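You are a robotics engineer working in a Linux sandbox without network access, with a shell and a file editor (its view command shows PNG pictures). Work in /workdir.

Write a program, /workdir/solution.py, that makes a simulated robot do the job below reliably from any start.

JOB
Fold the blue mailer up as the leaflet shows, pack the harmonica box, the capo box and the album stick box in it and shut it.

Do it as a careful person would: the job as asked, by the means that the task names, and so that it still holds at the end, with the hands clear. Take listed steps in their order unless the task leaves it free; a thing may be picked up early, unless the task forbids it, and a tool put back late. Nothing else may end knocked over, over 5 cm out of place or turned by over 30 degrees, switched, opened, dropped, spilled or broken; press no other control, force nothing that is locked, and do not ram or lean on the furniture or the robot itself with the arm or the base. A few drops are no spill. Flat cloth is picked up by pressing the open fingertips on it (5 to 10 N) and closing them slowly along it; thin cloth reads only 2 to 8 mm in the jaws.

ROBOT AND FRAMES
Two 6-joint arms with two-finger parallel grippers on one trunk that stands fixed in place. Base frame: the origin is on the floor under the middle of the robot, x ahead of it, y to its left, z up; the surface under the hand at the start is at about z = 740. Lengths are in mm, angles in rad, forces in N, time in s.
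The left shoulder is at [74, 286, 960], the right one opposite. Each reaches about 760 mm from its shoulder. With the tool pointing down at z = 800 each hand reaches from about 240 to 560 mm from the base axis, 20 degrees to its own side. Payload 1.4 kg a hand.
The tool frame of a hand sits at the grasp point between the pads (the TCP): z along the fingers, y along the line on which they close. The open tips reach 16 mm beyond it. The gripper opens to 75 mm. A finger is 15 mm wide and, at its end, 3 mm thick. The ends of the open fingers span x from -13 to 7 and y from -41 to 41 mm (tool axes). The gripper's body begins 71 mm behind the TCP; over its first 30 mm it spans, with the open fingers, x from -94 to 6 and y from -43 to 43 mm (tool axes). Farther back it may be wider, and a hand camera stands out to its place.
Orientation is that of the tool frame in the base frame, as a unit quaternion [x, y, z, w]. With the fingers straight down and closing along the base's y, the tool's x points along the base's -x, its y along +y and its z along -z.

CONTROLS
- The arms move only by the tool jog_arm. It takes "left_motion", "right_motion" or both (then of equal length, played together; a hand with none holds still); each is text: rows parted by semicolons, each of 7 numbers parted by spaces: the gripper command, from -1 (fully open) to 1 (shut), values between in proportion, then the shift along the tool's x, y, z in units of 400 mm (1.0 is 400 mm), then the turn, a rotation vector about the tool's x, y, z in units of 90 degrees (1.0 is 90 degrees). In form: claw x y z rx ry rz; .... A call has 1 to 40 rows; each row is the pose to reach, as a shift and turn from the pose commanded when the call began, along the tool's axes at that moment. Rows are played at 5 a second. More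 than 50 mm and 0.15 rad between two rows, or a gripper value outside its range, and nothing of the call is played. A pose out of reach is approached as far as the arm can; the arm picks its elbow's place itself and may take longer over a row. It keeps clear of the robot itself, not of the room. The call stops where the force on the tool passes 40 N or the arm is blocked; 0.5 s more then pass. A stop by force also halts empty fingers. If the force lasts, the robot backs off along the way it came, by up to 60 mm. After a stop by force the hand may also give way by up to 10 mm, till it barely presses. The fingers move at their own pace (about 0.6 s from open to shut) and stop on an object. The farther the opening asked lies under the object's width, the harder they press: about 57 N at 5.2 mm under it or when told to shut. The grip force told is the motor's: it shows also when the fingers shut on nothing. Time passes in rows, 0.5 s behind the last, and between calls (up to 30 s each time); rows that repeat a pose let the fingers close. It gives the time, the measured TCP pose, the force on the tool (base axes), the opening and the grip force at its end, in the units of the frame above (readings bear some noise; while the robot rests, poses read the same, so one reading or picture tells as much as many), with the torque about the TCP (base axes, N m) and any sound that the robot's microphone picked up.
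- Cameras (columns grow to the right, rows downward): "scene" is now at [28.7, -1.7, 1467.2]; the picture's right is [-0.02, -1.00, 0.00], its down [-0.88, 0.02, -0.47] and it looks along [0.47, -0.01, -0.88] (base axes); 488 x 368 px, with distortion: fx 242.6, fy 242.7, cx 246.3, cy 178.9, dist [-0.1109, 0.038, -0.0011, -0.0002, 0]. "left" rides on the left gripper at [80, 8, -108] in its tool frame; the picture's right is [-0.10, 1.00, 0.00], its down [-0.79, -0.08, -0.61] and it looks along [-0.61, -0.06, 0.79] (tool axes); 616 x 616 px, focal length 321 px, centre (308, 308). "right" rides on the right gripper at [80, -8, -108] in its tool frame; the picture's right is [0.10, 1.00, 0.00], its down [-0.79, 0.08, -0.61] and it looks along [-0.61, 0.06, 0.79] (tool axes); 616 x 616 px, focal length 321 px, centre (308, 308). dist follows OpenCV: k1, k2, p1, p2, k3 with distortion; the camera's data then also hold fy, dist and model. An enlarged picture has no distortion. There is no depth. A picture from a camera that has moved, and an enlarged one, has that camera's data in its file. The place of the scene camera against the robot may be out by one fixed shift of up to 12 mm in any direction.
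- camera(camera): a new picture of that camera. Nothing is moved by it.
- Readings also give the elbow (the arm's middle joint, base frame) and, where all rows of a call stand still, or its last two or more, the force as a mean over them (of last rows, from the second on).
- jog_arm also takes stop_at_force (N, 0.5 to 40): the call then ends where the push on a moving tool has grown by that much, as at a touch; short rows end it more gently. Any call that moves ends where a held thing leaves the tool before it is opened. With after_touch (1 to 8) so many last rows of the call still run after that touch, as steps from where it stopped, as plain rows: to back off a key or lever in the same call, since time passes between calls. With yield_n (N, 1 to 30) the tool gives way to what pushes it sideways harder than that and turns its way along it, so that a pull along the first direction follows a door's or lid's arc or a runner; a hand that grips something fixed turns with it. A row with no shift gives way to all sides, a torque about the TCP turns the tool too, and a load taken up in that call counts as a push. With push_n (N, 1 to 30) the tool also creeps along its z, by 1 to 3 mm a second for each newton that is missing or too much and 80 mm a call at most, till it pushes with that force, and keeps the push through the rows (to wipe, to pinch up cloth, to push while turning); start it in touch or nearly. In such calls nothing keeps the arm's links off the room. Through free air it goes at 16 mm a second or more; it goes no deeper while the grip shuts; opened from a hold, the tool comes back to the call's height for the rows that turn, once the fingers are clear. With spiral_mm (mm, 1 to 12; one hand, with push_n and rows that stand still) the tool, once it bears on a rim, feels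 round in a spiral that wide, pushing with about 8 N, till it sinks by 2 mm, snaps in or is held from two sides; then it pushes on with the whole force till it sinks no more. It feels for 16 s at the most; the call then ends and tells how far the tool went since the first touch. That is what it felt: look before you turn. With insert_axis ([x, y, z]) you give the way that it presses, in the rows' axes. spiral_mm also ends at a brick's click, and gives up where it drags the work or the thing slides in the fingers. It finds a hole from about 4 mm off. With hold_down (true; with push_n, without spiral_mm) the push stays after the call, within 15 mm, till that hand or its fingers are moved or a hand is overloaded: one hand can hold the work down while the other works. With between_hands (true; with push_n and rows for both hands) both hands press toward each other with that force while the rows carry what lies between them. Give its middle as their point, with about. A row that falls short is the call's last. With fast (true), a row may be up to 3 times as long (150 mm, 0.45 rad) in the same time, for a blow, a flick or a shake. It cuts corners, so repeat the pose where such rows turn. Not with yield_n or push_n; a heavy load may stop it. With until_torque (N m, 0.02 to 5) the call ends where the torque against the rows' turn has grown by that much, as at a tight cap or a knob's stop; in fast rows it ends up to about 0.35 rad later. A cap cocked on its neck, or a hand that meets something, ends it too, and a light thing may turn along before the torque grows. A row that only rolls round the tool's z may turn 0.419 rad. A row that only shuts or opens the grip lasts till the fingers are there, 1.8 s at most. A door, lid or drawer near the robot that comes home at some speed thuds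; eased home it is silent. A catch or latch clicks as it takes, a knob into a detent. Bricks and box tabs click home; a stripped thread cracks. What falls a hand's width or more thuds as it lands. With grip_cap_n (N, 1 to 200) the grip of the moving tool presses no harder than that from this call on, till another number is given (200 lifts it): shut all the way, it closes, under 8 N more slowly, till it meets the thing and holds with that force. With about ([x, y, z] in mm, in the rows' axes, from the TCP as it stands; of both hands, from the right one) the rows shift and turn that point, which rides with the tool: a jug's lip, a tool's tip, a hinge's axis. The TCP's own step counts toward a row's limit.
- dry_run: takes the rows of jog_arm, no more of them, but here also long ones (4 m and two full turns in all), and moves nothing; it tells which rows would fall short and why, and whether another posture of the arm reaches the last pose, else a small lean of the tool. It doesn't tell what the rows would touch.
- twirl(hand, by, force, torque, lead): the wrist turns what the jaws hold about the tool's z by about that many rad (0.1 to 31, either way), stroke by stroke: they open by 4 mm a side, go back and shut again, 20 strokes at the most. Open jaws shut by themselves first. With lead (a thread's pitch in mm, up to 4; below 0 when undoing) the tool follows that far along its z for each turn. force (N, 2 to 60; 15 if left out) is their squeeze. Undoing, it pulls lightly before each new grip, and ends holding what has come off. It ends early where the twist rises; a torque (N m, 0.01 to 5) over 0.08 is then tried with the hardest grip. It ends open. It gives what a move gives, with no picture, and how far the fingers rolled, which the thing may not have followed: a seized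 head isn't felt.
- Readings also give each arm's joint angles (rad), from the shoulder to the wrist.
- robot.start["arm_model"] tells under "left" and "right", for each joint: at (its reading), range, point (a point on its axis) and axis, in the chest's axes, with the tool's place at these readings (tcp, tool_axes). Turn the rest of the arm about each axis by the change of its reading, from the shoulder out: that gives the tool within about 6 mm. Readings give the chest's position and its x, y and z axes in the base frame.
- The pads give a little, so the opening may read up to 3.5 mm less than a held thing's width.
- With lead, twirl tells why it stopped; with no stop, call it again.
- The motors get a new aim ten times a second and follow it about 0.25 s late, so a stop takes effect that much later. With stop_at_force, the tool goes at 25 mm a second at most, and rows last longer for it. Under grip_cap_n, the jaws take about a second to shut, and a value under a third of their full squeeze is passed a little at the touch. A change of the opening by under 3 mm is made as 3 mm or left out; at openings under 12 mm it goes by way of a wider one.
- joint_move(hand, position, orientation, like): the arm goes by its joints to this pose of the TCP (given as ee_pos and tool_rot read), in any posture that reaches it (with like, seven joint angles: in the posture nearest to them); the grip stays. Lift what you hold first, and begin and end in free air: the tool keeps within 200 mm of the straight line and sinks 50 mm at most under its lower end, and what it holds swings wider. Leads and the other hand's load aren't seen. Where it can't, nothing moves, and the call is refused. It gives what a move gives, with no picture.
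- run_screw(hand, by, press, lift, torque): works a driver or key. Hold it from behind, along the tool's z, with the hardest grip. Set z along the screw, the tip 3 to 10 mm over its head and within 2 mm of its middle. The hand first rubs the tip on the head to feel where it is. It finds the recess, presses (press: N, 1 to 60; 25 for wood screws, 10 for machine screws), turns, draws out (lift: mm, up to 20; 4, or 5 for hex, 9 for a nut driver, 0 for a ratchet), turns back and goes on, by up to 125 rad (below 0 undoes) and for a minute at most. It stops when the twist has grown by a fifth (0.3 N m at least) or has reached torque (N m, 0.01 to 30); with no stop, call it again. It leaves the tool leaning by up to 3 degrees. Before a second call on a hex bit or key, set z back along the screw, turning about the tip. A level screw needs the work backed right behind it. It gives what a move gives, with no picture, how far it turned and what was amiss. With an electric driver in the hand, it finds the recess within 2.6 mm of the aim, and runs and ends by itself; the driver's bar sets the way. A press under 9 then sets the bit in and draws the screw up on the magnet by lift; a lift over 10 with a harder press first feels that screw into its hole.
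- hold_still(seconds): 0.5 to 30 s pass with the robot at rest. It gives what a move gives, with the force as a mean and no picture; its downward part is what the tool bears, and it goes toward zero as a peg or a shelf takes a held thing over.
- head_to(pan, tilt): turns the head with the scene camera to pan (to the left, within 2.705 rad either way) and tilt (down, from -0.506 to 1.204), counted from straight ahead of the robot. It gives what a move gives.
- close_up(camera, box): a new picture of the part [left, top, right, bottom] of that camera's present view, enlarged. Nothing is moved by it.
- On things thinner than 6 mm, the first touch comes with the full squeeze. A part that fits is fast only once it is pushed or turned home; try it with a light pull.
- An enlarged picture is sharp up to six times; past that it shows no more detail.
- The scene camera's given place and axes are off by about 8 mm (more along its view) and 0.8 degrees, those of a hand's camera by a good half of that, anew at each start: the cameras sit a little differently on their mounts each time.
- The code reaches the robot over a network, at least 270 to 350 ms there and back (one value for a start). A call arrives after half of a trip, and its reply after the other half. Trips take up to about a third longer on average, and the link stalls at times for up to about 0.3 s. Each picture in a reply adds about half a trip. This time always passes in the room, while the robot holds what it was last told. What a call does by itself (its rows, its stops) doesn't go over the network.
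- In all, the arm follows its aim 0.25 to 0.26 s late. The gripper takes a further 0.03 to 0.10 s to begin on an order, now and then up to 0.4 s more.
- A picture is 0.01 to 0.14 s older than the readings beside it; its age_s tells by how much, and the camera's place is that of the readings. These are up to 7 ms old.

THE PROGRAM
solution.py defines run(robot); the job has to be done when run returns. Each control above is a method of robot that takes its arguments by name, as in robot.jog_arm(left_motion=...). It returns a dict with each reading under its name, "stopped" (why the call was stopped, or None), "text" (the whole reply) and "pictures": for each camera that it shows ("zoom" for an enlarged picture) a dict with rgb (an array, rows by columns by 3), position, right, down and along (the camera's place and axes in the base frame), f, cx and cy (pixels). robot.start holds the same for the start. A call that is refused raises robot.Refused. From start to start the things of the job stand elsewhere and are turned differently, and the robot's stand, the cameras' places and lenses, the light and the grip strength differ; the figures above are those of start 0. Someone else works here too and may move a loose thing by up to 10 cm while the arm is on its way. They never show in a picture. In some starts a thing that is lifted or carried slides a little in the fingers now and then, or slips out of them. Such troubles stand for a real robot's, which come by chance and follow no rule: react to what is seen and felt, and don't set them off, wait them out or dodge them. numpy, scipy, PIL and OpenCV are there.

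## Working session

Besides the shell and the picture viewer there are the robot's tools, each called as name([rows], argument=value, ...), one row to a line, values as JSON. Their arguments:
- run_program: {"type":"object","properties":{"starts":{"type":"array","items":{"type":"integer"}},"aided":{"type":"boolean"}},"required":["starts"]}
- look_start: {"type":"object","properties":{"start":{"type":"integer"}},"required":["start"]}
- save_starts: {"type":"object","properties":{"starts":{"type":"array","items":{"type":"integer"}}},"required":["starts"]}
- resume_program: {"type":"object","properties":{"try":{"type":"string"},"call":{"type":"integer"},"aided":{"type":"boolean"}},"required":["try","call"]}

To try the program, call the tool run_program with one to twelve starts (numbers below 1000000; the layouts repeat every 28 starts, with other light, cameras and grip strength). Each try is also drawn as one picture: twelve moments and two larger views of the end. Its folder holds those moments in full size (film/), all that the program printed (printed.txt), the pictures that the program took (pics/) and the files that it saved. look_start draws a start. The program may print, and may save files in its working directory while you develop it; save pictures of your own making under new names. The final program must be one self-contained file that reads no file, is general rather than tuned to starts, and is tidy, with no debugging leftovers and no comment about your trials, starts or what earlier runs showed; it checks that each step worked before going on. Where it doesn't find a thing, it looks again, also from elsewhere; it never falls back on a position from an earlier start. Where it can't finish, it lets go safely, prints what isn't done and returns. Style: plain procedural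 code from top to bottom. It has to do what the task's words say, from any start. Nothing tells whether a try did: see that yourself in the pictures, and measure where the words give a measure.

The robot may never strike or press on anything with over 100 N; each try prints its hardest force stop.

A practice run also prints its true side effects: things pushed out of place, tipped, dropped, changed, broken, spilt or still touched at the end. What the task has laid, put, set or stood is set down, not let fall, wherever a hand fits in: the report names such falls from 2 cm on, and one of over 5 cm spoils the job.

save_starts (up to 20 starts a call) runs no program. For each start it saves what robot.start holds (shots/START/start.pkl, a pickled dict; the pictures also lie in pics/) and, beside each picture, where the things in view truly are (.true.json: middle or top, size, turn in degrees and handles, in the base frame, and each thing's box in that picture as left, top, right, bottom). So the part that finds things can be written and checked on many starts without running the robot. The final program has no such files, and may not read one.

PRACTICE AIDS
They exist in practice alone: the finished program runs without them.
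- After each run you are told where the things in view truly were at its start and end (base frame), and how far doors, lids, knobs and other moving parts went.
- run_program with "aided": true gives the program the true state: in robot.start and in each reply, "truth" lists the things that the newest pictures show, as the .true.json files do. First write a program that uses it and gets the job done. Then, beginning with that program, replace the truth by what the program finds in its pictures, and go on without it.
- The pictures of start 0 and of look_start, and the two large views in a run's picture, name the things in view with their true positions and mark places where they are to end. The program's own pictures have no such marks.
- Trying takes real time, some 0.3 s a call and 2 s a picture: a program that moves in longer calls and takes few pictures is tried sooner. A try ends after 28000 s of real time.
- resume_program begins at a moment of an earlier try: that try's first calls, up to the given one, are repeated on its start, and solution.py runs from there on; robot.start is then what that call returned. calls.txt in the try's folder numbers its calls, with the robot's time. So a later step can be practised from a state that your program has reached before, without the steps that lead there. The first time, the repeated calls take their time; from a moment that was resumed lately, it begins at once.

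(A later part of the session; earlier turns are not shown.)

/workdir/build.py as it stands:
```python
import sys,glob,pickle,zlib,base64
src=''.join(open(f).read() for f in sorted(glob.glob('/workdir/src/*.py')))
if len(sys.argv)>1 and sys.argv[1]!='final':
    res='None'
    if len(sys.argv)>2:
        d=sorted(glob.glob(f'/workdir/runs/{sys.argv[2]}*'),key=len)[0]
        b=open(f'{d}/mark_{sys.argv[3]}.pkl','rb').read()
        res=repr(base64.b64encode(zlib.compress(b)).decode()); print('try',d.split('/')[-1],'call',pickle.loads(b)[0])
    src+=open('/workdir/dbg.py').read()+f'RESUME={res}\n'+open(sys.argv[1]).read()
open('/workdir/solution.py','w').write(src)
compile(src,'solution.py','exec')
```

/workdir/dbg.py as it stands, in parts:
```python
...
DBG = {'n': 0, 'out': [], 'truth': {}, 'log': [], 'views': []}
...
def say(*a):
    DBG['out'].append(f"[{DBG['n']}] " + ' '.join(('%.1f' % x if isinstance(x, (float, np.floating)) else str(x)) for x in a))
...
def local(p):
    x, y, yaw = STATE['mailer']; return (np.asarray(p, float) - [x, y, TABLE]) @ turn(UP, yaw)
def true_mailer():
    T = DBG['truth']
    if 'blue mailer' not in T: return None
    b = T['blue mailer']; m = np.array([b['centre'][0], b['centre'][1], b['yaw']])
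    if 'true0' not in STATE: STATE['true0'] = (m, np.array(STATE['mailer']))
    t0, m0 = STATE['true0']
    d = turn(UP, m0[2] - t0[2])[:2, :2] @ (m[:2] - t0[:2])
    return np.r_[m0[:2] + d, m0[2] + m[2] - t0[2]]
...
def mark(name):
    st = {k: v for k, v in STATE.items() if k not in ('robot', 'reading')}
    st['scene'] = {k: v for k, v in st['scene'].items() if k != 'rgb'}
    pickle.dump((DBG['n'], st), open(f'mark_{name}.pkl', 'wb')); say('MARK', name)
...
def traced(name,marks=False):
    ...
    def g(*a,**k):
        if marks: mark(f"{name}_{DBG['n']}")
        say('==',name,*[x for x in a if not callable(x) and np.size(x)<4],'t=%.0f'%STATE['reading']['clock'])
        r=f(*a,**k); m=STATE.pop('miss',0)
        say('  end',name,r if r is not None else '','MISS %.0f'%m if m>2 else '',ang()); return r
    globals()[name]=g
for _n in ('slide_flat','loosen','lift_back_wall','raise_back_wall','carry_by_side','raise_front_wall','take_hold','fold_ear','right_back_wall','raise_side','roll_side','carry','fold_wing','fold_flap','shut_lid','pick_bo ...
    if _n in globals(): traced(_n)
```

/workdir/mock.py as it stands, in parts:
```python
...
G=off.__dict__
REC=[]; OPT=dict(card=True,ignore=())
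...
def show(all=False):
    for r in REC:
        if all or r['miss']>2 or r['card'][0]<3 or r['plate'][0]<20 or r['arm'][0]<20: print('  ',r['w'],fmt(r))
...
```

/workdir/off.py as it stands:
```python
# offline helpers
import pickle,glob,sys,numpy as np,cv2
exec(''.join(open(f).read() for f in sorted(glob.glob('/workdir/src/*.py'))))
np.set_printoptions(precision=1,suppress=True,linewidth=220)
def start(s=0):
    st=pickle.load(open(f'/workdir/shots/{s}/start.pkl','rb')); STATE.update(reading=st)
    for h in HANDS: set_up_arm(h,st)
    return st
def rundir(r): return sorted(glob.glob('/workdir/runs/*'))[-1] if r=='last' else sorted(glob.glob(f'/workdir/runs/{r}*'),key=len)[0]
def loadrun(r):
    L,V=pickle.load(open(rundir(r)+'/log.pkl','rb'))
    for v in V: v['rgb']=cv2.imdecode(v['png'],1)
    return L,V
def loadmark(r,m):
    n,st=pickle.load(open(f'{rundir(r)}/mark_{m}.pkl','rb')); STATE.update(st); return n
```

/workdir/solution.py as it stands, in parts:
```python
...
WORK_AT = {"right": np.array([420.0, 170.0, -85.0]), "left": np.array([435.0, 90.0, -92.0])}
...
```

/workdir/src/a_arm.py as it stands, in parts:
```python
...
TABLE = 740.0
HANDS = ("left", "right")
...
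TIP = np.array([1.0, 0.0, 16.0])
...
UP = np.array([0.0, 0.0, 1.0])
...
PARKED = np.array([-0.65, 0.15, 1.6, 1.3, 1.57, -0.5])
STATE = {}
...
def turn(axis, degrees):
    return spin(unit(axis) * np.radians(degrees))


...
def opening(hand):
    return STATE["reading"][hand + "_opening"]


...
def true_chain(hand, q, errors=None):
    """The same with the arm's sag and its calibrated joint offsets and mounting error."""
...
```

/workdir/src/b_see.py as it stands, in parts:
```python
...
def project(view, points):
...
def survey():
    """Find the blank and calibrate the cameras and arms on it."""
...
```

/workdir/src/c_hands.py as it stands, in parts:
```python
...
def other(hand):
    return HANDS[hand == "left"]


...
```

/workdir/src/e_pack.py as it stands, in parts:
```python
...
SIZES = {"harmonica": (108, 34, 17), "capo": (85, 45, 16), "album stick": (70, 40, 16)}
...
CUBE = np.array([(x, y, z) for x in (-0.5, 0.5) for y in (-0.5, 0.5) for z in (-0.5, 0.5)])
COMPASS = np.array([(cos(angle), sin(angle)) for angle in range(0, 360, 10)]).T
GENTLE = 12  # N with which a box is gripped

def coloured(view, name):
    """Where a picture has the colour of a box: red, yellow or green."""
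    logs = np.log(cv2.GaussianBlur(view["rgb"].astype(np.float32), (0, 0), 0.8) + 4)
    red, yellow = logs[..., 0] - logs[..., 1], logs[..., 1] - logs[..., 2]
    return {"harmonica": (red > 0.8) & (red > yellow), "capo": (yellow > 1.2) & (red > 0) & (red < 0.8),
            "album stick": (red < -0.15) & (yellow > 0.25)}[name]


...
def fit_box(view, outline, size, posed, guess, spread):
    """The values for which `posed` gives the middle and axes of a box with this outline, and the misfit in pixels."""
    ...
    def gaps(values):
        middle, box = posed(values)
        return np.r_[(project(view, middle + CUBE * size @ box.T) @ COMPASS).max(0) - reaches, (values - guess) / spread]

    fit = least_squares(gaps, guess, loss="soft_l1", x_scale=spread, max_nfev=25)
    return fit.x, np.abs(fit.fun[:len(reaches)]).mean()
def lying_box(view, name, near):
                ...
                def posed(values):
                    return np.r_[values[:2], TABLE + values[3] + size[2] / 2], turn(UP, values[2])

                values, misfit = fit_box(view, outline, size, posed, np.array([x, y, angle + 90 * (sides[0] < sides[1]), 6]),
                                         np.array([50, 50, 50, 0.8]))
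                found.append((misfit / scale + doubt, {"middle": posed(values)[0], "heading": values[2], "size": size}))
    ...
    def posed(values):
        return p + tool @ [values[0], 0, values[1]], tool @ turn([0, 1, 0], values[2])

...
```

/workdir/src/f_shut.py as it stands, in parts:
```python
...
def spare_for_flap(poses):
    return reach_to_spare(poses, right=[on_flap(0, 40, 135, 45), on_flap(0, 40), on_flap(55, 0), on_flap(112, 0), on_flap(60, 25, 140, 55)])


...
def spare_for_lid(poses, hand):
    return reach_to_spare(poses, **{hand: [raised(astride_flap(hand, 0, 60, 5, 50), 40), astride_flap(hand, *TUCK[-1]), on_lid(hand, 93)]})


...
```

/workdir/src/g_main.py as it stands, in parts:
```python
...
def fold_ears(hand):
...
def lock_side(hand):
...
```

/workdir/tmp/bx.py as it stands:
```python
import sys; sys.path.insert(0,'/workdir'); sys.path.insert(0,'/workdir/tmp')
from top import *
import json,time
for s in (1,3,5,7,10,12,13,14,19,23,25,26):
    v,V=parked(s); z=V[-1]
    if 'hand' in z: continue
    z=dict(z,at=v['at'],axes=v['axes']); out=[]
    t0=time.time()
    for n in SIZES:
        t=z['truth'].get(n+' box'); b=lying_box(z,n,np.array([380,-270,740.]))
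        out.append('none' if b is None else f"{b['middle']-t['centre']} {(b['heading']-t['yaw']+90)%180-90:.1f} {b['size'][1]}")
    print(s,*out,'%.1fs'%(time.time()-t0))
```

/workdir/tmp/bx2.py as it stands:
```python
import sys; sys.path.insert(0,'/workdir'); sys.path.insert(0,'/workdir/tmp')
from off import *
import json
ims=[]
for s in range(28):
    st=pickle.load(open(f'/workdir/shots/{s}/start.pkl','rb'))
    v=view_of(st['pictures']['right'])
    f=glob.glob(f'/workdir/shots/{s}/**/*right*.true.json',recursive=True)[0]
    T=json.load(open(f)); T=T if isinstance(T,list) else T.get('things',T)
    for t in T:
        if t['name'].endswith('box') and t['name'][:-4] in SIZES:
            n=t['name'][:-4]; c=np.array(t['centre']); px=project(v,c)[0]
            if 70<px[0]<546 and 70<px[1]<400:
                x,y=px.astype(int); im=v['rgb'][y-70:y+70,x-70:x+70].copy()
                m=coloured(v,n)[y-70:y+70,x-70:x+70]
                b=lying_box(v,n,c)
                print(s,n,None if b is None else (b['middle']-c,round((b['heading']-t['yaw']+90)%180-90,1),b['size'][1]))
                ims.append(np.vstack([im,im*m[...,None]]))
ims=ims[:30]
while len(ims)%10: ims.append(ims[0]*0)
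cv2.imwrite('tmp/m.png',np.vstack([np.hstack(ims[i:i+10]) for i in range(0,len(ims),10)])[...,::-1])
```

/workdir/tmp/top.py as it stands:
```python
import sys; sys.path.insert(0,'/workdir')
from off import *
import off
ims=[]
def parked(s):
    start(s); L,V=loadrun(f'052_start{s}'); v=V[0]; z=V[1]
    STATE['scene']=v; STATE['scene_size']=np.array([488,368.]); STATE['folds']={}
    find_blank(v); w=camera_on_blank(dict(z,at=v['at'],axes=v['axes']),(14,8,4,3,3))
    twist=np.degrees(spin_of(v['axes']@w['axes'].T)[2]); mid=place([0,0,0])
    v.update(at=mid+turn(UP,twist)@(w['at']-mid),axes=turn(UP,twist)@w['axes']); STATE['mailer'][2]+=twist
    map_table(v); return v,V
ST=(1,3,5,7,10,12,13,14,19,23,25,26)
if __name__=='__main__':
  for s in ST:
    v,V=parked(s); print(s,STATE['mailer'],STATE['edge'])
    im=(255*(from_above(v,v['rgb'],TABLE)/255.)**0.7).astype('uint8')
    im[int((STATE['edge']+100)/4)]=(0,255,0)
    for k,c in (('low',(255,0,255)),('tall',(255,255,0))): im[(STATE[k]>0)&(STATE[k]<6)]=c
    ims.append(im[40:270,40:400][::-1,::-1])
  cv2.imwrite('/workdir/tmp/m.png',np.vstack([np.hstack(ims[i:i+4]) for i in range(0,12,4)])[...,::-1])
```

View /workdir/tmp/m.png

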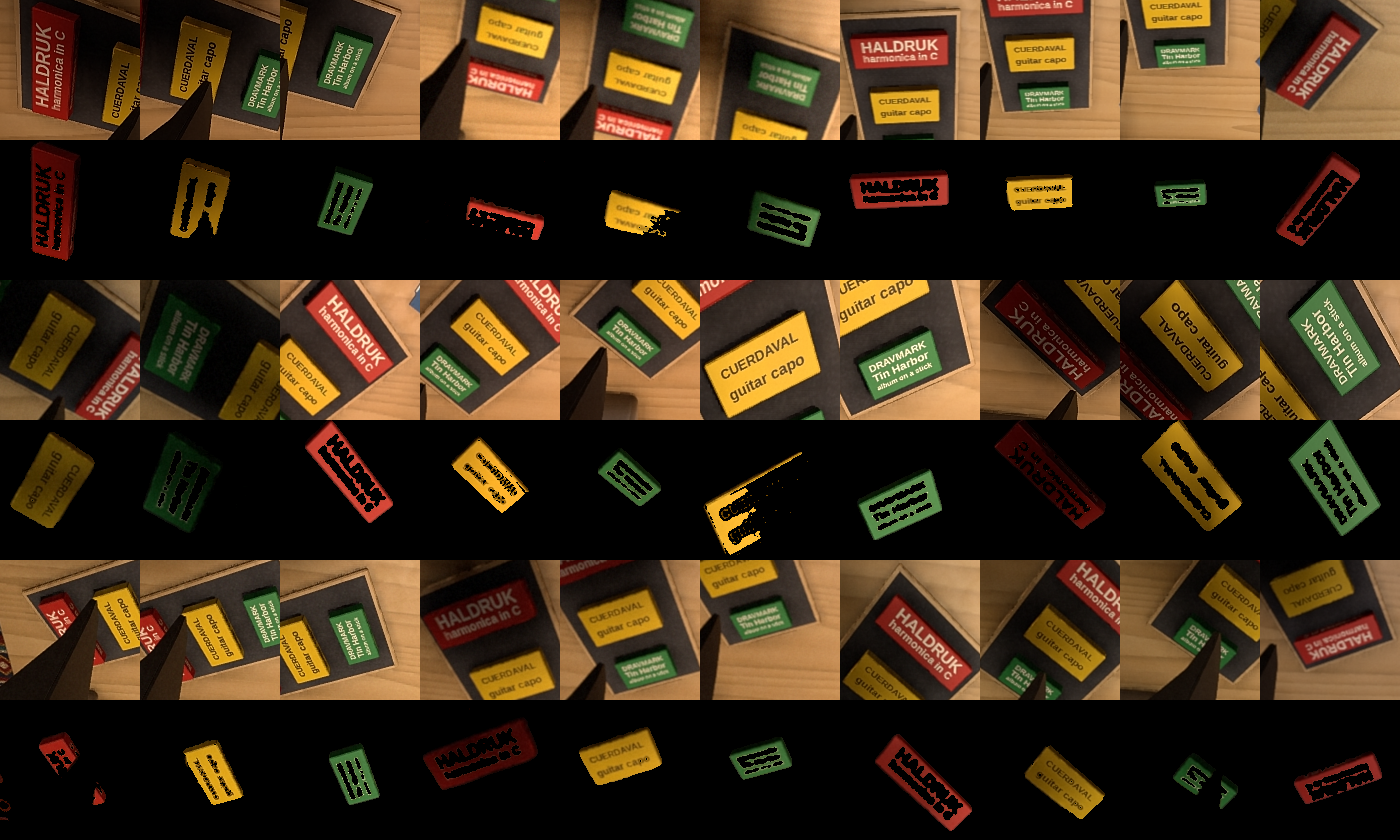

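```bash
cd /workdir && python3 - <<'E'
import re
s=open('src/e_pack.py').read()
s=s.replace('''    return {"harmonica": (red > 0.8) & (red > yellow), "capo": (yellow > 1.2) & (red > 0) & (red < 0.8),
            "album stick": (red < -0.15) & (yellow > 0.25)}[name]''','''    hue = yellow - 1.6 * red
    hue -= np.median(hue[red > 0.1])
    return {"harmonica": (red > 0.7) & (hue < -0.8), "capo": (hue > 0.42) & (red > 0.05) & (yellow > 0.7),
            "album stick": (red < -0.12) & (yellow > 0.2)}[name]''')
s=s.replace('''        middle, box = posed(values)
        return np.r_[(project(view, middle + CUBE * size @ box.T) @ COMPASS).max(0) - reaches, (values - guess) / spread]
''','''        middle, box = posed(values)
        gap = (project(view, middle + CUBE * size @ box.T) @ COMPASS).max(0) - reaches
        return np.r_[gap - np.clip(gap.mean(), -2, 2), (values - guess) / spread]
''')
s=s.replace('''                    return np.r_[values[:2], TABLE + values[3] + size[2] / 2], turn(UP, values[2])

                values, misfit = fit_box(view, outline, size, posed, np.array([x, y, angle + 90 * (sides[0] < sides[1]), 6]),
                                         np.array([50, 50, 50, 0.8]))''','''                    return np.r_[values[:2], TABLE + BOARD + size[2] / 2], turn(UP, values[2])

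                values, misfit = fit_box(view, outline, size, posed, np.array([x, y, angle + 90 * (sides[0] < sides[1])]), np.full(3, 50.0))''')
s=s.replace('''GENTLE = 12''','''BOARD = 7  # about how high over the table the boxes lie
GENTLE = 12''')
open('src/e_pack.py','w').write(s)
E
python3 tmp/bx2.py | sed 's/array//; s/np.float64//' | grep -i -e none -e capo | cut -c1-60 | paste - - ; python3 tmp/bx.py
```

```text
0 capo (([ -6.5, -11.5,  -1. ]), (1.0), 45)	1 capo (([ 9.8, 14.8, -1. ]), (-1.7), 45)
2 capo (([-23.4, -14.4,  -1. ]), (-1.0), 45)	3 capo (([ -3.5, -18.7,  -1. ]), (1.3), 45)
4 capo (([-14.8,  -0.6,  -1. ]), (2.4), 45)	5 capo (([13.3, -5.2, -1. ]), (-3.0), 45)
6 capo (([-8.6,  4.6, -1. ]), (-0.6), 45)	7 harmonica None
7 capo (([ 6.6,  5.4, -1. ]), (-1.0), 45)	8 capo (([-14. ,  -9.9,  -1. ]), (-4.1), 45)
9 capo (([16.7, 17.5, -1. ]), (-1.7), 45)	9 album stick None
10 capo (([ 8.2,  7.9, -1. ]), (-0.7), 45)	11 capo (([ 4.4,  2.8, -1. ]), (3.2), 45)
12 capo (([ 5.6, 11.8, -1. ]), (-3.1), 45)	13 capo (([-5.6,  1.1, -1. ]), (-1.6), 45)
14 capo (([16. , 14.4, -1. ]), (0.7), 45)	15 capo (([-3.1,  1. , -1. ]), (2.8), 45)
16 capo (([ 5. ,  8.8, -1. ]), (4.4), 45)	17 capo (([ 1.8, -1.8, -1. ]), (-1.9), 45)
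18 capo (([12.2,  6.7, -1. ]), (-0.1), 45)	19 capo (([ 0.7,  8.2, -1. ]), (3.2), 45)
20 capo (([12.6,  4.6, -1. ]), (2.4), 45)	21 capo (([-1.8,  7.2, -1. ]), (-0.6), 45)
22 capo (([-13.2,  16.1,  -1. ]), (3.2), 45)	23 capo (([  2.3, -15.8,  -1. ]), (-0.6), 45)
24 capo (([ 5.4, 11.5, -1. ]), (-0.8), 45)	25 capo (([31.7, 40.1, -1. ]), (-2.9), 45)
26 capo (([ -5.4, -14.4,  -1. ]), (1.5), 45)	27 capo (([ 7.3, -4.9, -1. ]), (0.8), 45)
1 [-3.7 -0.5 -0.5] -0.8 34 [-2.4 -1.  -1. ] -1.4 45 [-2.4 -0.2 -1. ] -0.1 40 0.0s
3 [-9.7  3.8 -0.5] 0.5 34 [-8.4  2.4 -1. ] 0.5 45 [-8.3  1.4 -1. ] 2.0 40 0.0s
5 [ 3.2  2.6 -0.5] -0.0 34 [ 4.4  1.  -1. ] -0.7 45 [ 4.1  0.5 -1. ] -2.0 40 0.0s
10 [ -2.  -17.4  -0.5] -0.1 34 [ -1.5 -17.6  -1. ] -0.9 45 [ -1.3 -17.5  -1. ] -0.2 40 0.0s
12 [ 2.3  1.7 -0.5] -0.7 34 [ 3.4  0.5 -1. ] -0.4 45 [ 1.3  0.8 -1. ] -0.6 40 0.0s
13 [-2.3  7.4 -0.5] -1.2 34 [-2.2  7.7 -1. ] -1.2 45 [-3.7  8.4 -1. ] -0.5 40 0.0s
14 [-6.2 -7.3 -0.5] 0.8 34 [-4.9 -7.7 -1. ] 1.2 45 [-6.1 -8.3 -1. ] 1.0 40 0.0s
19 [ 3.4 -1.4 -0.5] 1.0 34 [ 4.  -2.6 -1. ] 1.9 45 [ 3.8 -2.5 -1. ] 1.6 40 0.0s
23 [ -6.9 -22.8  -0.5] 1.3 34 [ -5.9 -22.8  -1. ] 1.5 45 [ -5.9 -22.4  -1. ] 1.7 40 0.0s
25 [-6.6  6.9 -0.5] 0.8 34 [-4.4  7.8 -1. ] 0.9 45 [-4.8  8.  -1. ] 0.8 40 0.0s
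26 [12.2  0.7 -0.5] -0.3 34 [14.1  0.7 -1. ] 1.3 45 [13.7  0.8 -1. ] 0.5 40 0.1s
```

View /workdir/tmp/m.png

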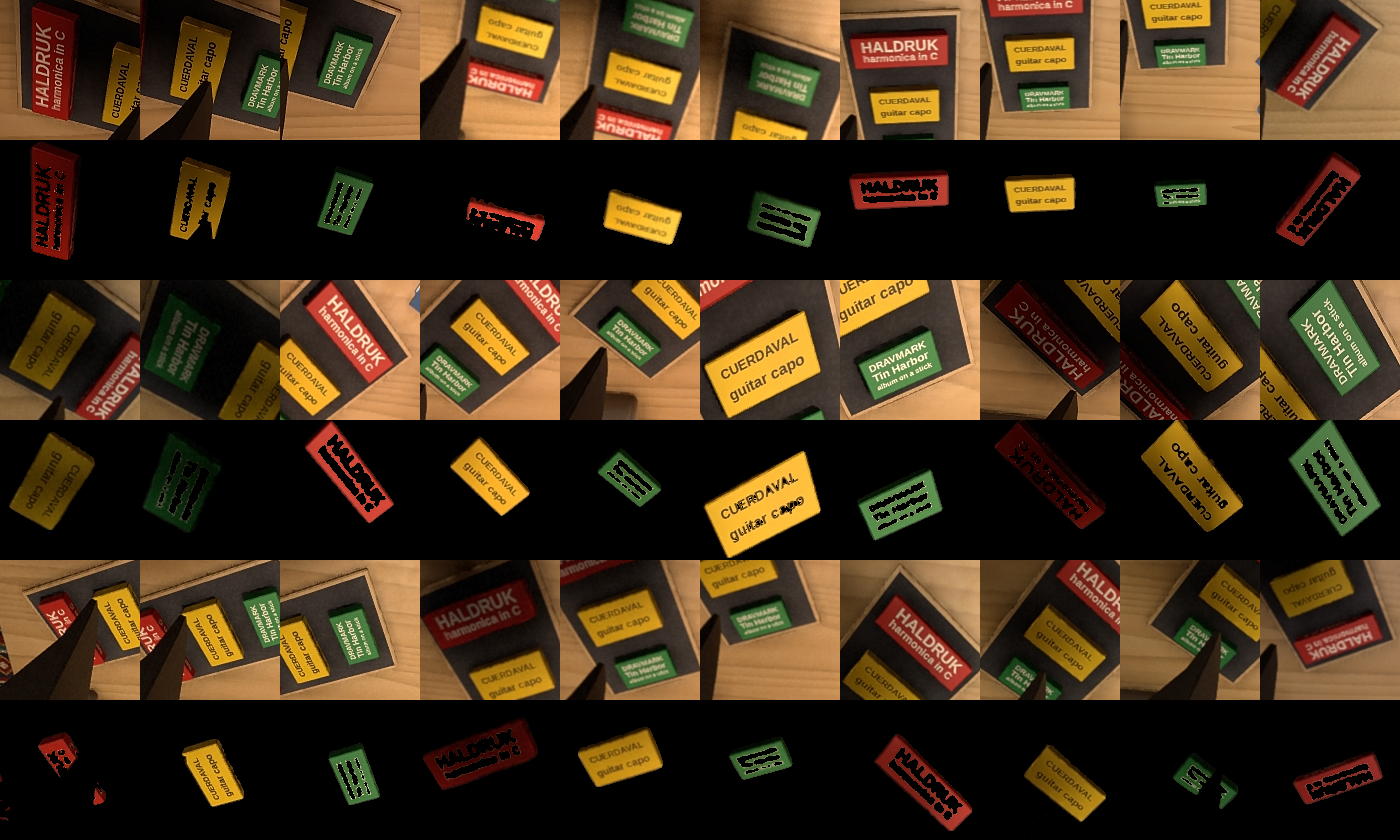

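```bash
cd /workdir && sed -i 's/hue -= np.median(hue\[red > 0.1\])/hue -= np.median(np.r_[hue[(red > 0.1) \& (np.abs(hue) < 0.5)], 0])/' src/e_pack.py && cat > tmp/mk2.py <<'E'
import sys,time; sys.path.insert(0,'/workdir'); sys.path.insert(0,'/workdir/tmp')
from mock import *
import mock
G['look']=lambda *a,**k:None; G['pinch']=lambda *a:True; G['motors']=G['joints']
loadmark('061','box'); print(STATE['mailer'],STATE['folds'])
for h in HANDS: STATE[h].update(goal=PARKED,sent=PARKED,grip=0.,force=np.zeros(3))
STATE['folds'].update({'left wing':2,'back':88,'front':88,'lid':0})
G['holds']=lambda b:True; G['see_in_jaws']=lambda *a:None
def sec(t):
    print('--',t,STATE['mailer']+[0,0,90]); show(); REC.clear()
G['hold_with']('right',G['spare_for_packing']); G['let_hold_go'](); print('spare',G['spare_for_packing'](STATE['mailer'][None])); REC.clear()
for n,sz in SIZES.items():
    G['place_box'](n,dict(size=sz,held=np.array([0,8,15.]))); sec(n)
for h in HANDS:
    G['hold_with'](other(h),lambda p:G['spare_for_wing'](p,h),WORK_AT[h]); REC.clear(); print('spare',G['spare_for_wing'](STATE['mailer'][None],h))
    OPT['ignore']=(h+' wing','front'); G['fold_wing'](h,156); sec(h+' wing')
def spare(poses): return np.minimum(spare_for_flap(poses), np.maximum(*(spare_for_lid(poses, hand) for hand in HANDS)))
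G['hold_with']('left',spare); G['let_hold_go'](); sec('hold'); print(spare_for_flap(STATE['mailer'][None]),[spare_for_lid(STATE['mailer'][None],h) for h in HANDS])
OPT['ignore']=('flap',); G['fold_flap'](108); sec('flap')
OPT['card']=False
for h in HANDS: G['shut_lid'](h); sec('lid '+h)
E
python3 tmp/mk2.py 2>&1 | cut -c1-170
```

```text
[433.5  92.4 -93.6] {'lid': np.float64(15.211804445679915), 'front': np.float64(86.19879819720458), 'left inner': 90, 'left wing': np.float64(22.712038491549084), 'right 
spare [7.6]
-- harmonica [400.  20. -40.]
-- capo [400.  20. -40.]
-- album stick [400.  20. -40.]
spare [72.3]
-- left wing [440.  95.   0.]
spare [61.8]
-- right wing [420. 170.   5.]
-- hold [410. 215.   5.]
   carry:1064 miss 0 | jm 0.54 6 | card -1 fing left front ear | plate 122 body | arm 522 body upper
[8.4] [array([20.1]), array([-146.8])]
-- flap [410. 215.   5.]
   <genexpr>:1475 miss 0 | jm 0.21 4 | card -1.2 fing right wing | plate 107 j4 | arm 299 upper body
-- lid left [410. 215.   5.]
Traceback (most recent call last):
  File "/workdir/tmp/mk2.py", line 21, in <module>
    for h in HANDS: G['shut_lid'](h); sec('lid '+h)
                    ~~~~~~~~~~~~~^^^
  File "<string>", line 1823, in shut_lid
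  File "<string>", line 955, in go_to
  File "<string>", line 950, in angles_for
off.Trouble: a place is out of the right hand's reach
```

```bash
cd /workdir && cat > e.py <<'E'
STEPS=[('cal',lambda:(survey(),true_mailer())),('bent',give_first_bends),('walls',fold_walls),('lears',lambda:fold_ears('left')),('rears',lambda:fold_ears('right')),('rside',lambda:lock_side('right')),('lside',lambda:lock_side('left')),('packed',pack),('wings',fold_wings),('shut',shut)]
def experiment():
    for k,(name,f) in enumerate(STEPS):
        if k<STATE.get('stage',0): continue
        f(); STATE['stage']=k+1; mark(name)
E
python3 - <<'E'
s=open('/workdir/dbg.py').read()
s=s.replace("'pick_box','place_box'):","'pick_box','place_box','flatten_wing','sight_box','unpacked'):")
s+='''
def boxes():
    out=[]
    for n in SIZES:
        t=DBG['truth'].get(n+' box')
        if t:
            c=np.array(t['centre'],float)
            if 'true0' in STATE:
                t0,m0=STATE['true0']; c[:2]=m0[:2]+turn(UP,m0[2]-t0[2])[:2,:2]@(c[:2]-t0[:2]); y=t['yaw']+m0[2]-t0[2]
            else: y=t['yaw']
            out.append(f"{n[:4]} {local(c).round().astype(int)} y{(y-STATE['mailer'][2]+90)%180-90:.0f} t{t['tilt']}")
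    return ' | '.join(out)
_see=see_in_jaws
def see_in_jaws(name,box):
    b=box['held'].copy(); _see(name,box); say('held',b,'->',box['held'],'op',opening('right'),boxes())
_place=place_box
def place_box(name,box):
    _place(name,box); say('placed',boxes())
_sight=sight_box
def sight_box(name):
    r=_sight(name); say('sighted',r and local(r[0]['middle']),r and (r[0]['heading']-STATE['mailer'][2]+90)%180-90,boxes()); return r
'''
s=s.replace("say('  end',name,r if r is not None else '',","say('  end',name,r if isinstance(r,(bool,float,list,np.floating,np.bool_)) else '',")
open('/workdir/dbg.py','w').write(s)
E
python3 build.py e.py 061 rside
```

```text
try 061_start0 call 443
```

resume_program(try="061_start0", call=443, aided=true)

```text
start 0: the program ran to its end; ended at 1238 s after 116 calls; force stops 0; side effects: order harp was dropped, not set down; harmonica box was let fall 19 cm into its place; picture: runs/062_start0/film.png
truly, at the start (base frame, mm): blue mailer middle [405.0, 129.0, 741.0], turned -77.0 degrees; harmonica box middle [435.0, -346.0, 756.0], turned 162.0 degrees; blue mailer inside top [409.0, 130.0, 743.0], turned -77.0 degrees; capo box middle [457.0, -277.0, 756.0], turned 162.0 degrees; album stick box middle [479.0, -209.0, 756.0], turned 162.0 degrees; blue mailer front wall middle [312.0, 107.0, 741.0], turned to 0.0 degrees (shut 90.0, open 0.0); blue mailer right front ear middle [342.0, -15.0, 741.0], turned to -0.0 degrees (shut 90.0, open 0.0); order board middle [457.0, -277.0, 744.0], turned 162.0 degrees; blue mailer right inner wall middle [455.0, -84.0, 741.0], turned to 0.0 degrees (shut 90.0, open 0.0); blue mailer right wall top middle [446.0, -46.0, 741.0], turned to 0.0 degrees (shut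 90.0, open 0.0); blue mailer left front ear middle [284.0, 231.0, 741.0], turned to -0.0 degrees (shut 90.0, open 0.0); blue mailer right outer wall middle [437.0, -7.0, 741.0], turned to -0.0 degrees (shut 90.0, open 0.0); blue mailer left outer wall middle [373.0, 265.0, 741.0], turned to -0.0 degrees (shut 90.0, open 0.0); blue mailer back wall middle [498.0, 151.0, 741.0], turned to -0.0 degrees (shut 90.0, open 0.0); blue mailer right back ear middle [525.0, 28.0, 741.0], turned to 0.0 degrees (shut 90.0, open 0.0); blue mailer left wall top middle [364.0, 304.0, 741.0], turned to 0.0 degrees (shut 90.0, open 0.0)
truly, at the end (base frame, mm): blue mailer middle [359.0, 107.0, 741.0], turned 173.0 degrees; harmonica box middle [328.0, -389.0, 748.0], turned 167.0 degrees; blue mailer inside top [358.0, 103.0, 743.0], turned 173.0 degrees; capo box middle [457.0, -277.0, 756.0], turned 162.0 degrees; album stick box middle [479.0, -209.0, 756.0], turned 162.0 degrees; order board middle [457.0, -277.0, 744.0], turned 162.0 degrees; purple mini plug middle [542.0, 607.0, 754.0], turned 90.0 degrees; red mini plug middle [542.0, 639.0, 754.0], turned 90.0 degrees; green mini plug middle [542.0, 671.0, 754.0], turned 90.0 degrees; blue mailer front wall middle [366.0, 165.0, 778.0], turned to 89.4 degrees (shut 90.0, open 0.0); blue mailer right front ear middle [263.0, 151.0, 777.0], turned to 89.5 degrees (shut 90.0, open 0.0); blue mailer right wall top middle [259.0, 119.0, 815.0], turned to 88.7 degrees (shut 90.0, open 0.0); blue mailer right outer wall middle [256.0, 119.0, 778.0], turned to 89.6 degrees (shut 90.0, open 0.0); blue mailer right inner wall middle [263.0, 118.0, 779.0], turned to 90.7 degrees (shut 90.0, open 0.0); blue mailer tuck flap middle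 [352.0, 54.0, 962.0], turned to -0.4 degrees (shut 90.0, open 0.0)
truly, parts that move: blue mailer front wall turns from 90 (shut) to 0 (open) degrees: 0 at the start, 0 to 91.8 on the way, 89.4 at the end; blue mailer right front ear turns from 90 (shut) to 0 (open) degrees: -0 at the start, -0 to 91.6 on the way, 89.5 at the end; blue mailer right inner wall turns from 90 (shut) to 0 (open) degrees: 0 at the start, 0 to 138.4 on the way, 90.7 at the end; blue mailer right wall top turns from 90 (shut) to 0 (open) degrees: 0 at the start, 0 to 89.2 on the way, 88.7 at the end; blue mailer left front ear turns from 90 (shut) to 0 (open) degrees: -0 at the start, -0 to 91.2 on the way, 89.5 at the end; blue mailer right outer wall turns from 90 (shut) to 0 (open) degrees: -0 at the start, -0 to 90.4 on the way, 89.6 at the end; blue mailer left outer wall turns from 90 (shut) to 0 (open) degrees: -0 at the start, -0 to 90.4 on the way, 89.6 at the end; blue mailer back wall turns from 90 (shut) to 0 (open) degrees: -0 at the start, -0 to 92.3 on the way, 91 at the end
"solution.py", line 2106, in g
    r=f(*a,**k); m=STATE.pop('miss',0)
  File "solution.py", line 1689, in place_box
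    go_to(right=in_berth(name, box, 95, 190 - BERTHS[name][0]))
    ~~~~~^^^^^^^^^^^^^^^^^^^^^^^^^^^^^^^^^^^^^^^^^^^^^^^^^^^^^^
  File "solution.py", line 955, in go_to
    travel(**{hand: angles_for(hand, waypoint) for hand, waypoint in waypoints.items()}, rest=0)
                    ~~~~~~~~~~^^^^^^^^^^^^^^^^
  File "solution.py", line 950, in angles_for
    raise Trouble(f"a place is out of the {hand} hand's reach")
<run_path>.Trouble: a place is out of the right hand's reach
```

```bash
cd /workdir; grep -v STOP runs/062_start0/out.txt | cut -c1-190 | head -70
```

```text
[448] == take_hold right t=992
[449] look q=0.0 (422,199,0) err [ 1.3  0.8 -0.2] front=91-1 back=88+0 lid=1-1 lfe=89+2 lbe=82+2 li=21-0 lw=25-1
[458]   end take_hold   bw=88 fw=90 lbe=82 lfe=89 rbe=90 rfe=90 riw=90 row=90 rwt=89 | off [3 1 0] tilt 2
[459] look q=0.1 (425,199,1) err [2.8 2.4 0.4] front=90-3 back=88-1 lid=1+3 lfe=89+3 lbe=82+2 li=21+3 lw=25-1
[459] == carry right [440.  95. -90.] t=1012
[464]   end carry   bw=88 fw=90 lbe=82 lfe=89 rbe=90 rfe=90 riw=90 row=90 rwt=89 | off [ 0 -3 -1] tilt 2
[466] look q=0.1 (439,92,-0) err [2.5 1.  0.2] front=90-3 back=88-1 lid=1+3 lfe=89+3 lbe=82+2 li=21+2 lw=25+0
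[466] == flatten_wing -14 t=1025
[475]   end flatten_wing   bw=88 fw=88 lbe=82 lfe=89 rbe=90 rfe=90 riw=90 row=90 rwt=89 | off [ 2 -2  0] tilt 0
[476] look q=0.1 (438,90,-0) err [2.1 0.1 0.1] front=88-1 back=88-2 lid=-1+3 lfe=89+0 lbe=82+2 li=21+1 lw=-1+0
[476] == raise_side left t=1049
[486]   end raise_side   bw=88 fw=88 lbe=85 lfe=89 rbe=90 rfe=90 riw=90 row=90 rwt=89 | off [ 0 -2  0] tilt 0
[487] look q=0.1 (439,90,-1) err [ 2.4 -0.3 -0.1] front=88-1 back=88-1 lid=-1+0 lfe=89+0 lbe=85+0 lo=48-2 li=22+4
[487] == roll_side left t=1079
[498]   >> stopped in row 5 (left hand): the held thing left the tool; the commanded pose is now the measured one
[516]   >> heard: click, click
[516]   >> stopped in row 7 (left hand): the held thing left the tool; the commanded pose is now the measured one
[525]   end roll_side True  bw=89 fw=89 lfe=90 liw=90 rbe=90 rfe=90 riw=91 row=90 rwt=89 | off [ 3  1 -1] tilt 0
[525] MARK lside
[525] == carry right [ 400.   20. -130.] t=1174
[528]   end carry   bw=89 fw=89 lfe=90 liw=90 rbe=90 rfe=90 riw=91 row=90 rwt=89 | off [-6 -2  0] tilt 1
[530] look q=0.0 (405,24,-39) err [ 1.8 -1.6  0.2] lid=-1+3
[535] look q=0.0 (400,25,-39) err [ 1.4 -1.1  0.2] lid=-1+4
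[535] == unpacked t=1192
[536]   end unpacked ['harmonica', 'capo', 'album stick']  
[536] == pick_box harmonica t=1192
[536] == sight_box harmonica t=1192
[545]   end sight_box   bw=90 rbe=90 rfe=90 riw=91 row=90 rwt=89
[545] sighted [269.4 259.6  15.5] -68.1 harm [269 258  16] y-68 t0 | capo [202 231  16] y-68 t0 | albu [135 205  16] y-68 t0
[551]   end pick_box   bw=90 rbe=90 riw=91 row=90 rwt=89
[551] == place_box harmonica {'middle': array([ 430. , -348. ,  755.5]), 'heading': np.float64(162.49516145964375), 'size': (108, 34, 17), 'held': array([-0.8,  9.3, 15. ])} t=1218
[553] look q=4.3 (395,24,-47) err [ 15.2 -29.1  17.7] lid=3+13
[555] look q=0.9 (383,51,-66) err [ 2.4 -2.2 -1.6] lid=3+4
[557] look q=3.8 (373,58,-68) err [  23.   -47.2 -331.2] lid=1+13
[558]   >> heard: thud
[558]   >> stopped in row 18 (right hand): the held thing left the tool; the commanded pose is now the measured one
[559] look q=1.0 (352,105,-95) err [   1.6   -0.5 -358.8] lid=1+5
[559] Traceback (most recent call last):
  File "solution.py", line 2046, in run
    experiment()
    ~~~~~~~~~~^^
  File "solution.py", line 2137, in experiment
    f(); STATE['stage']=k+1; mark(name)
    ~^^
  File "solution.py", line 1954, in pack
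    place_box(left[0], box)
    ~~~~~~~~~^^^^^^^^^^^^^^
  File "solution.py", line 2128, in place_box
    _place(name,box); say('placed',boxes())
    ~~~~~~^^^^^^^^^^
  File "solution.py", line 2106, in g
    r=f(*a,**k); m=STATE.pop('miss',0)
  File "solution.py", line 1689, in place_box
    go_to(right=in_berth(name, box, 95, 190 - BERTHS[name][0]))
    ~~~~~^^^^^^^^^^^^^^^^^^^^^^^^^^^^^^^^^^^^^^^^^^^^^^^^^^^^^^
  File "solution.py", line 955, in go_to
    travel(**{hand: angles_for(hand, waypoint) for hand, waypoint in waypoints.items()}, rest=0)
                    ~~~~~~~~~~^^^^^^^^^^^^^^^^
  File "solution.py", line 950, in angles_for
    raise Trouble(f"a place is out of the {hand} hand's reach")
<run_path>.Trouble: a place is out of the right hand's reach
```

View /workdir/runs/062_start0/film.png

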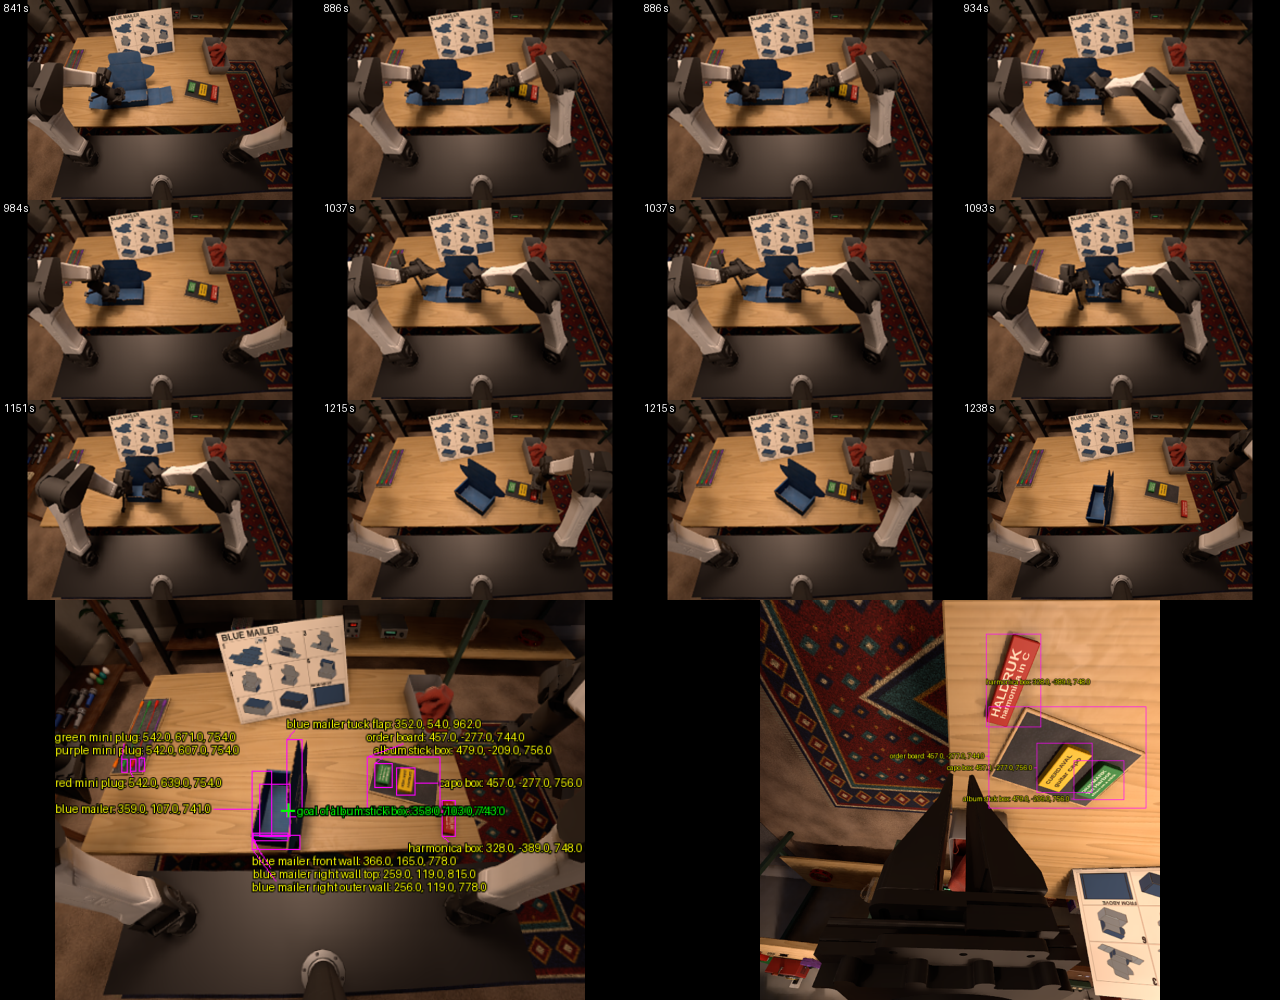

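```bash
cd /workdir && cat > tmp/hb.py <<'E'
import sys; sys.path.insert(0,'/workdir')
from off import *
run,mr,mk,a,b=sys.argv[1:6]; name=sys.argv[6]
start(0); L,V=loadrun(run); loadmark(mr,mk); t0,m0=STATE['true0']
for n,nm,arms,tr,m,F in L:
    if int(a)<=n<=int(b):
        p,R=true_chain('right',arms['right'][0])[:2]; s=f"{n} {nm[:6]} tip {p+R@TIP} op {arms['right'][3]:.1f} F {F['right']}"
        for t in tr or []:
            if t['name']==name+' box':
                c=np.array(t['centre'],float); c[:2]=m0[:2]+turn(UP,m0[2]-t0[2])[:2,:2]@(c[:2]-t0[:2]); s+=f" box in tool {(c-p)@R} tilt {t['tilt']} z {c[2]:.0f}"
        print(s)
p,R=true_chain('right',PARKED)[:2]; print(p,R[:,2])
E
python3 tmp/hb.py 062 062 lside 544 559 harmonica
```

```text
544 jog_ar tip [ 428.  -348.9  819.9] op 50.2 F [-0.4  0.   0.6] box in tool [16.7  2.5 78. ] tilt 0 z 756
545 camera tip [ 428.  -348.9  819.9] op 50.2 F [-0.4  0.   0.6] box in tool [16.7  2.5 78. ] tilt 0 z 756
546 jog_ar tip [ 428.8 -348.9  772.1] op 50.2 F [ 0.3 -0.4  0.4] box in tool [ 5.1  2.2 31.6] tilt 0 z 756
547 jog_ar tip [ 431.2 -348.   774. ] op 50.2 F [-0.1 -0.2 -0.9] box in tool [ 7.6  0.6 32.9] tilt 0 z 756
548 jog_ar tip [ 430.7 -347.   750.3] op 50.2 F [ 0.  -0.2  8.1] box in tool [ 0.7 -0.1 10.1] tilt 0 z 756
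549 jog_ar tip [ 432.1 -347.7  753. ] op 50.2 F [ 1.4 -0.1 -0.4] box in tool [ 2.9  0.1 12.3] tilt 0 z 756
550 jog_ar tip [ 432.2 -347.2  753. ] op 33.3 F [ 1.2 -0.4 -0.4] box in tool [ 2.2  1.8 11.5] tilt 0 z 757
551 jog_ar tip [ 430.3 -346.4  859.9] op 33.3 F [-0.1 -0.4 -1.8] box in tool [ 1.4  1.3 12.7] tilt 0 z 863
552 jog_ar tip [ 284.5 -124.8  848.9] op 33.3 F [0.9 0.5 0.5] box in tool [ 1.6  0.8 14.3] tilt 19 z 850
553 close_ tip [ 284.5 -124.8  848.9] op 33.3 F [0.9 0.5 0.5] box in tool [ 0.8 -0.2 13.8] tilt 19 z 851
554 jog_ar tip [ 276.7 -508.4  978.1] op 33.3 F [-1.5  1.1 -1.3] box in tool [ 1.5  2.5 15.9] tilt 7 z 978
555 close_ tip [ 276.7 -508.4  978.1] op 33.3 F [-1.5  1.1 -1.3] box in tool [ 1.5  2.5 15.9] tilt 7 z 978
556 jog_ar tip [208.4 -31.9 840.8] op 33.1 F [ 0.5 -0.9 -1. ] box in tool [ 2.8 -0.6 22.1] tilt 19 z 835
557 close_ tip [208.4 -31.9 840.8] op 33.1 F [ 0.5 -0.9 -1. ] box in tool [ 2.  -1.  22.4] tilt 19 z 835
558 jog_ar tip [ 322.2 -441.5  966.8] op 16.5 F [-0.3  0.6 -0.5] box in tool [ 30.9  69.7 227.5] tilt 0 z 748
559 close_ tip [ 321.9 -442.3  967.3] op 16.5 F [-0.3  0.6 -0.5] box in tool [ 31.   70.6 227.8] tilt 0 z 748
[ 275.2 -507.9  996.5] [ 0.1 -0.1 -1. ]
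```

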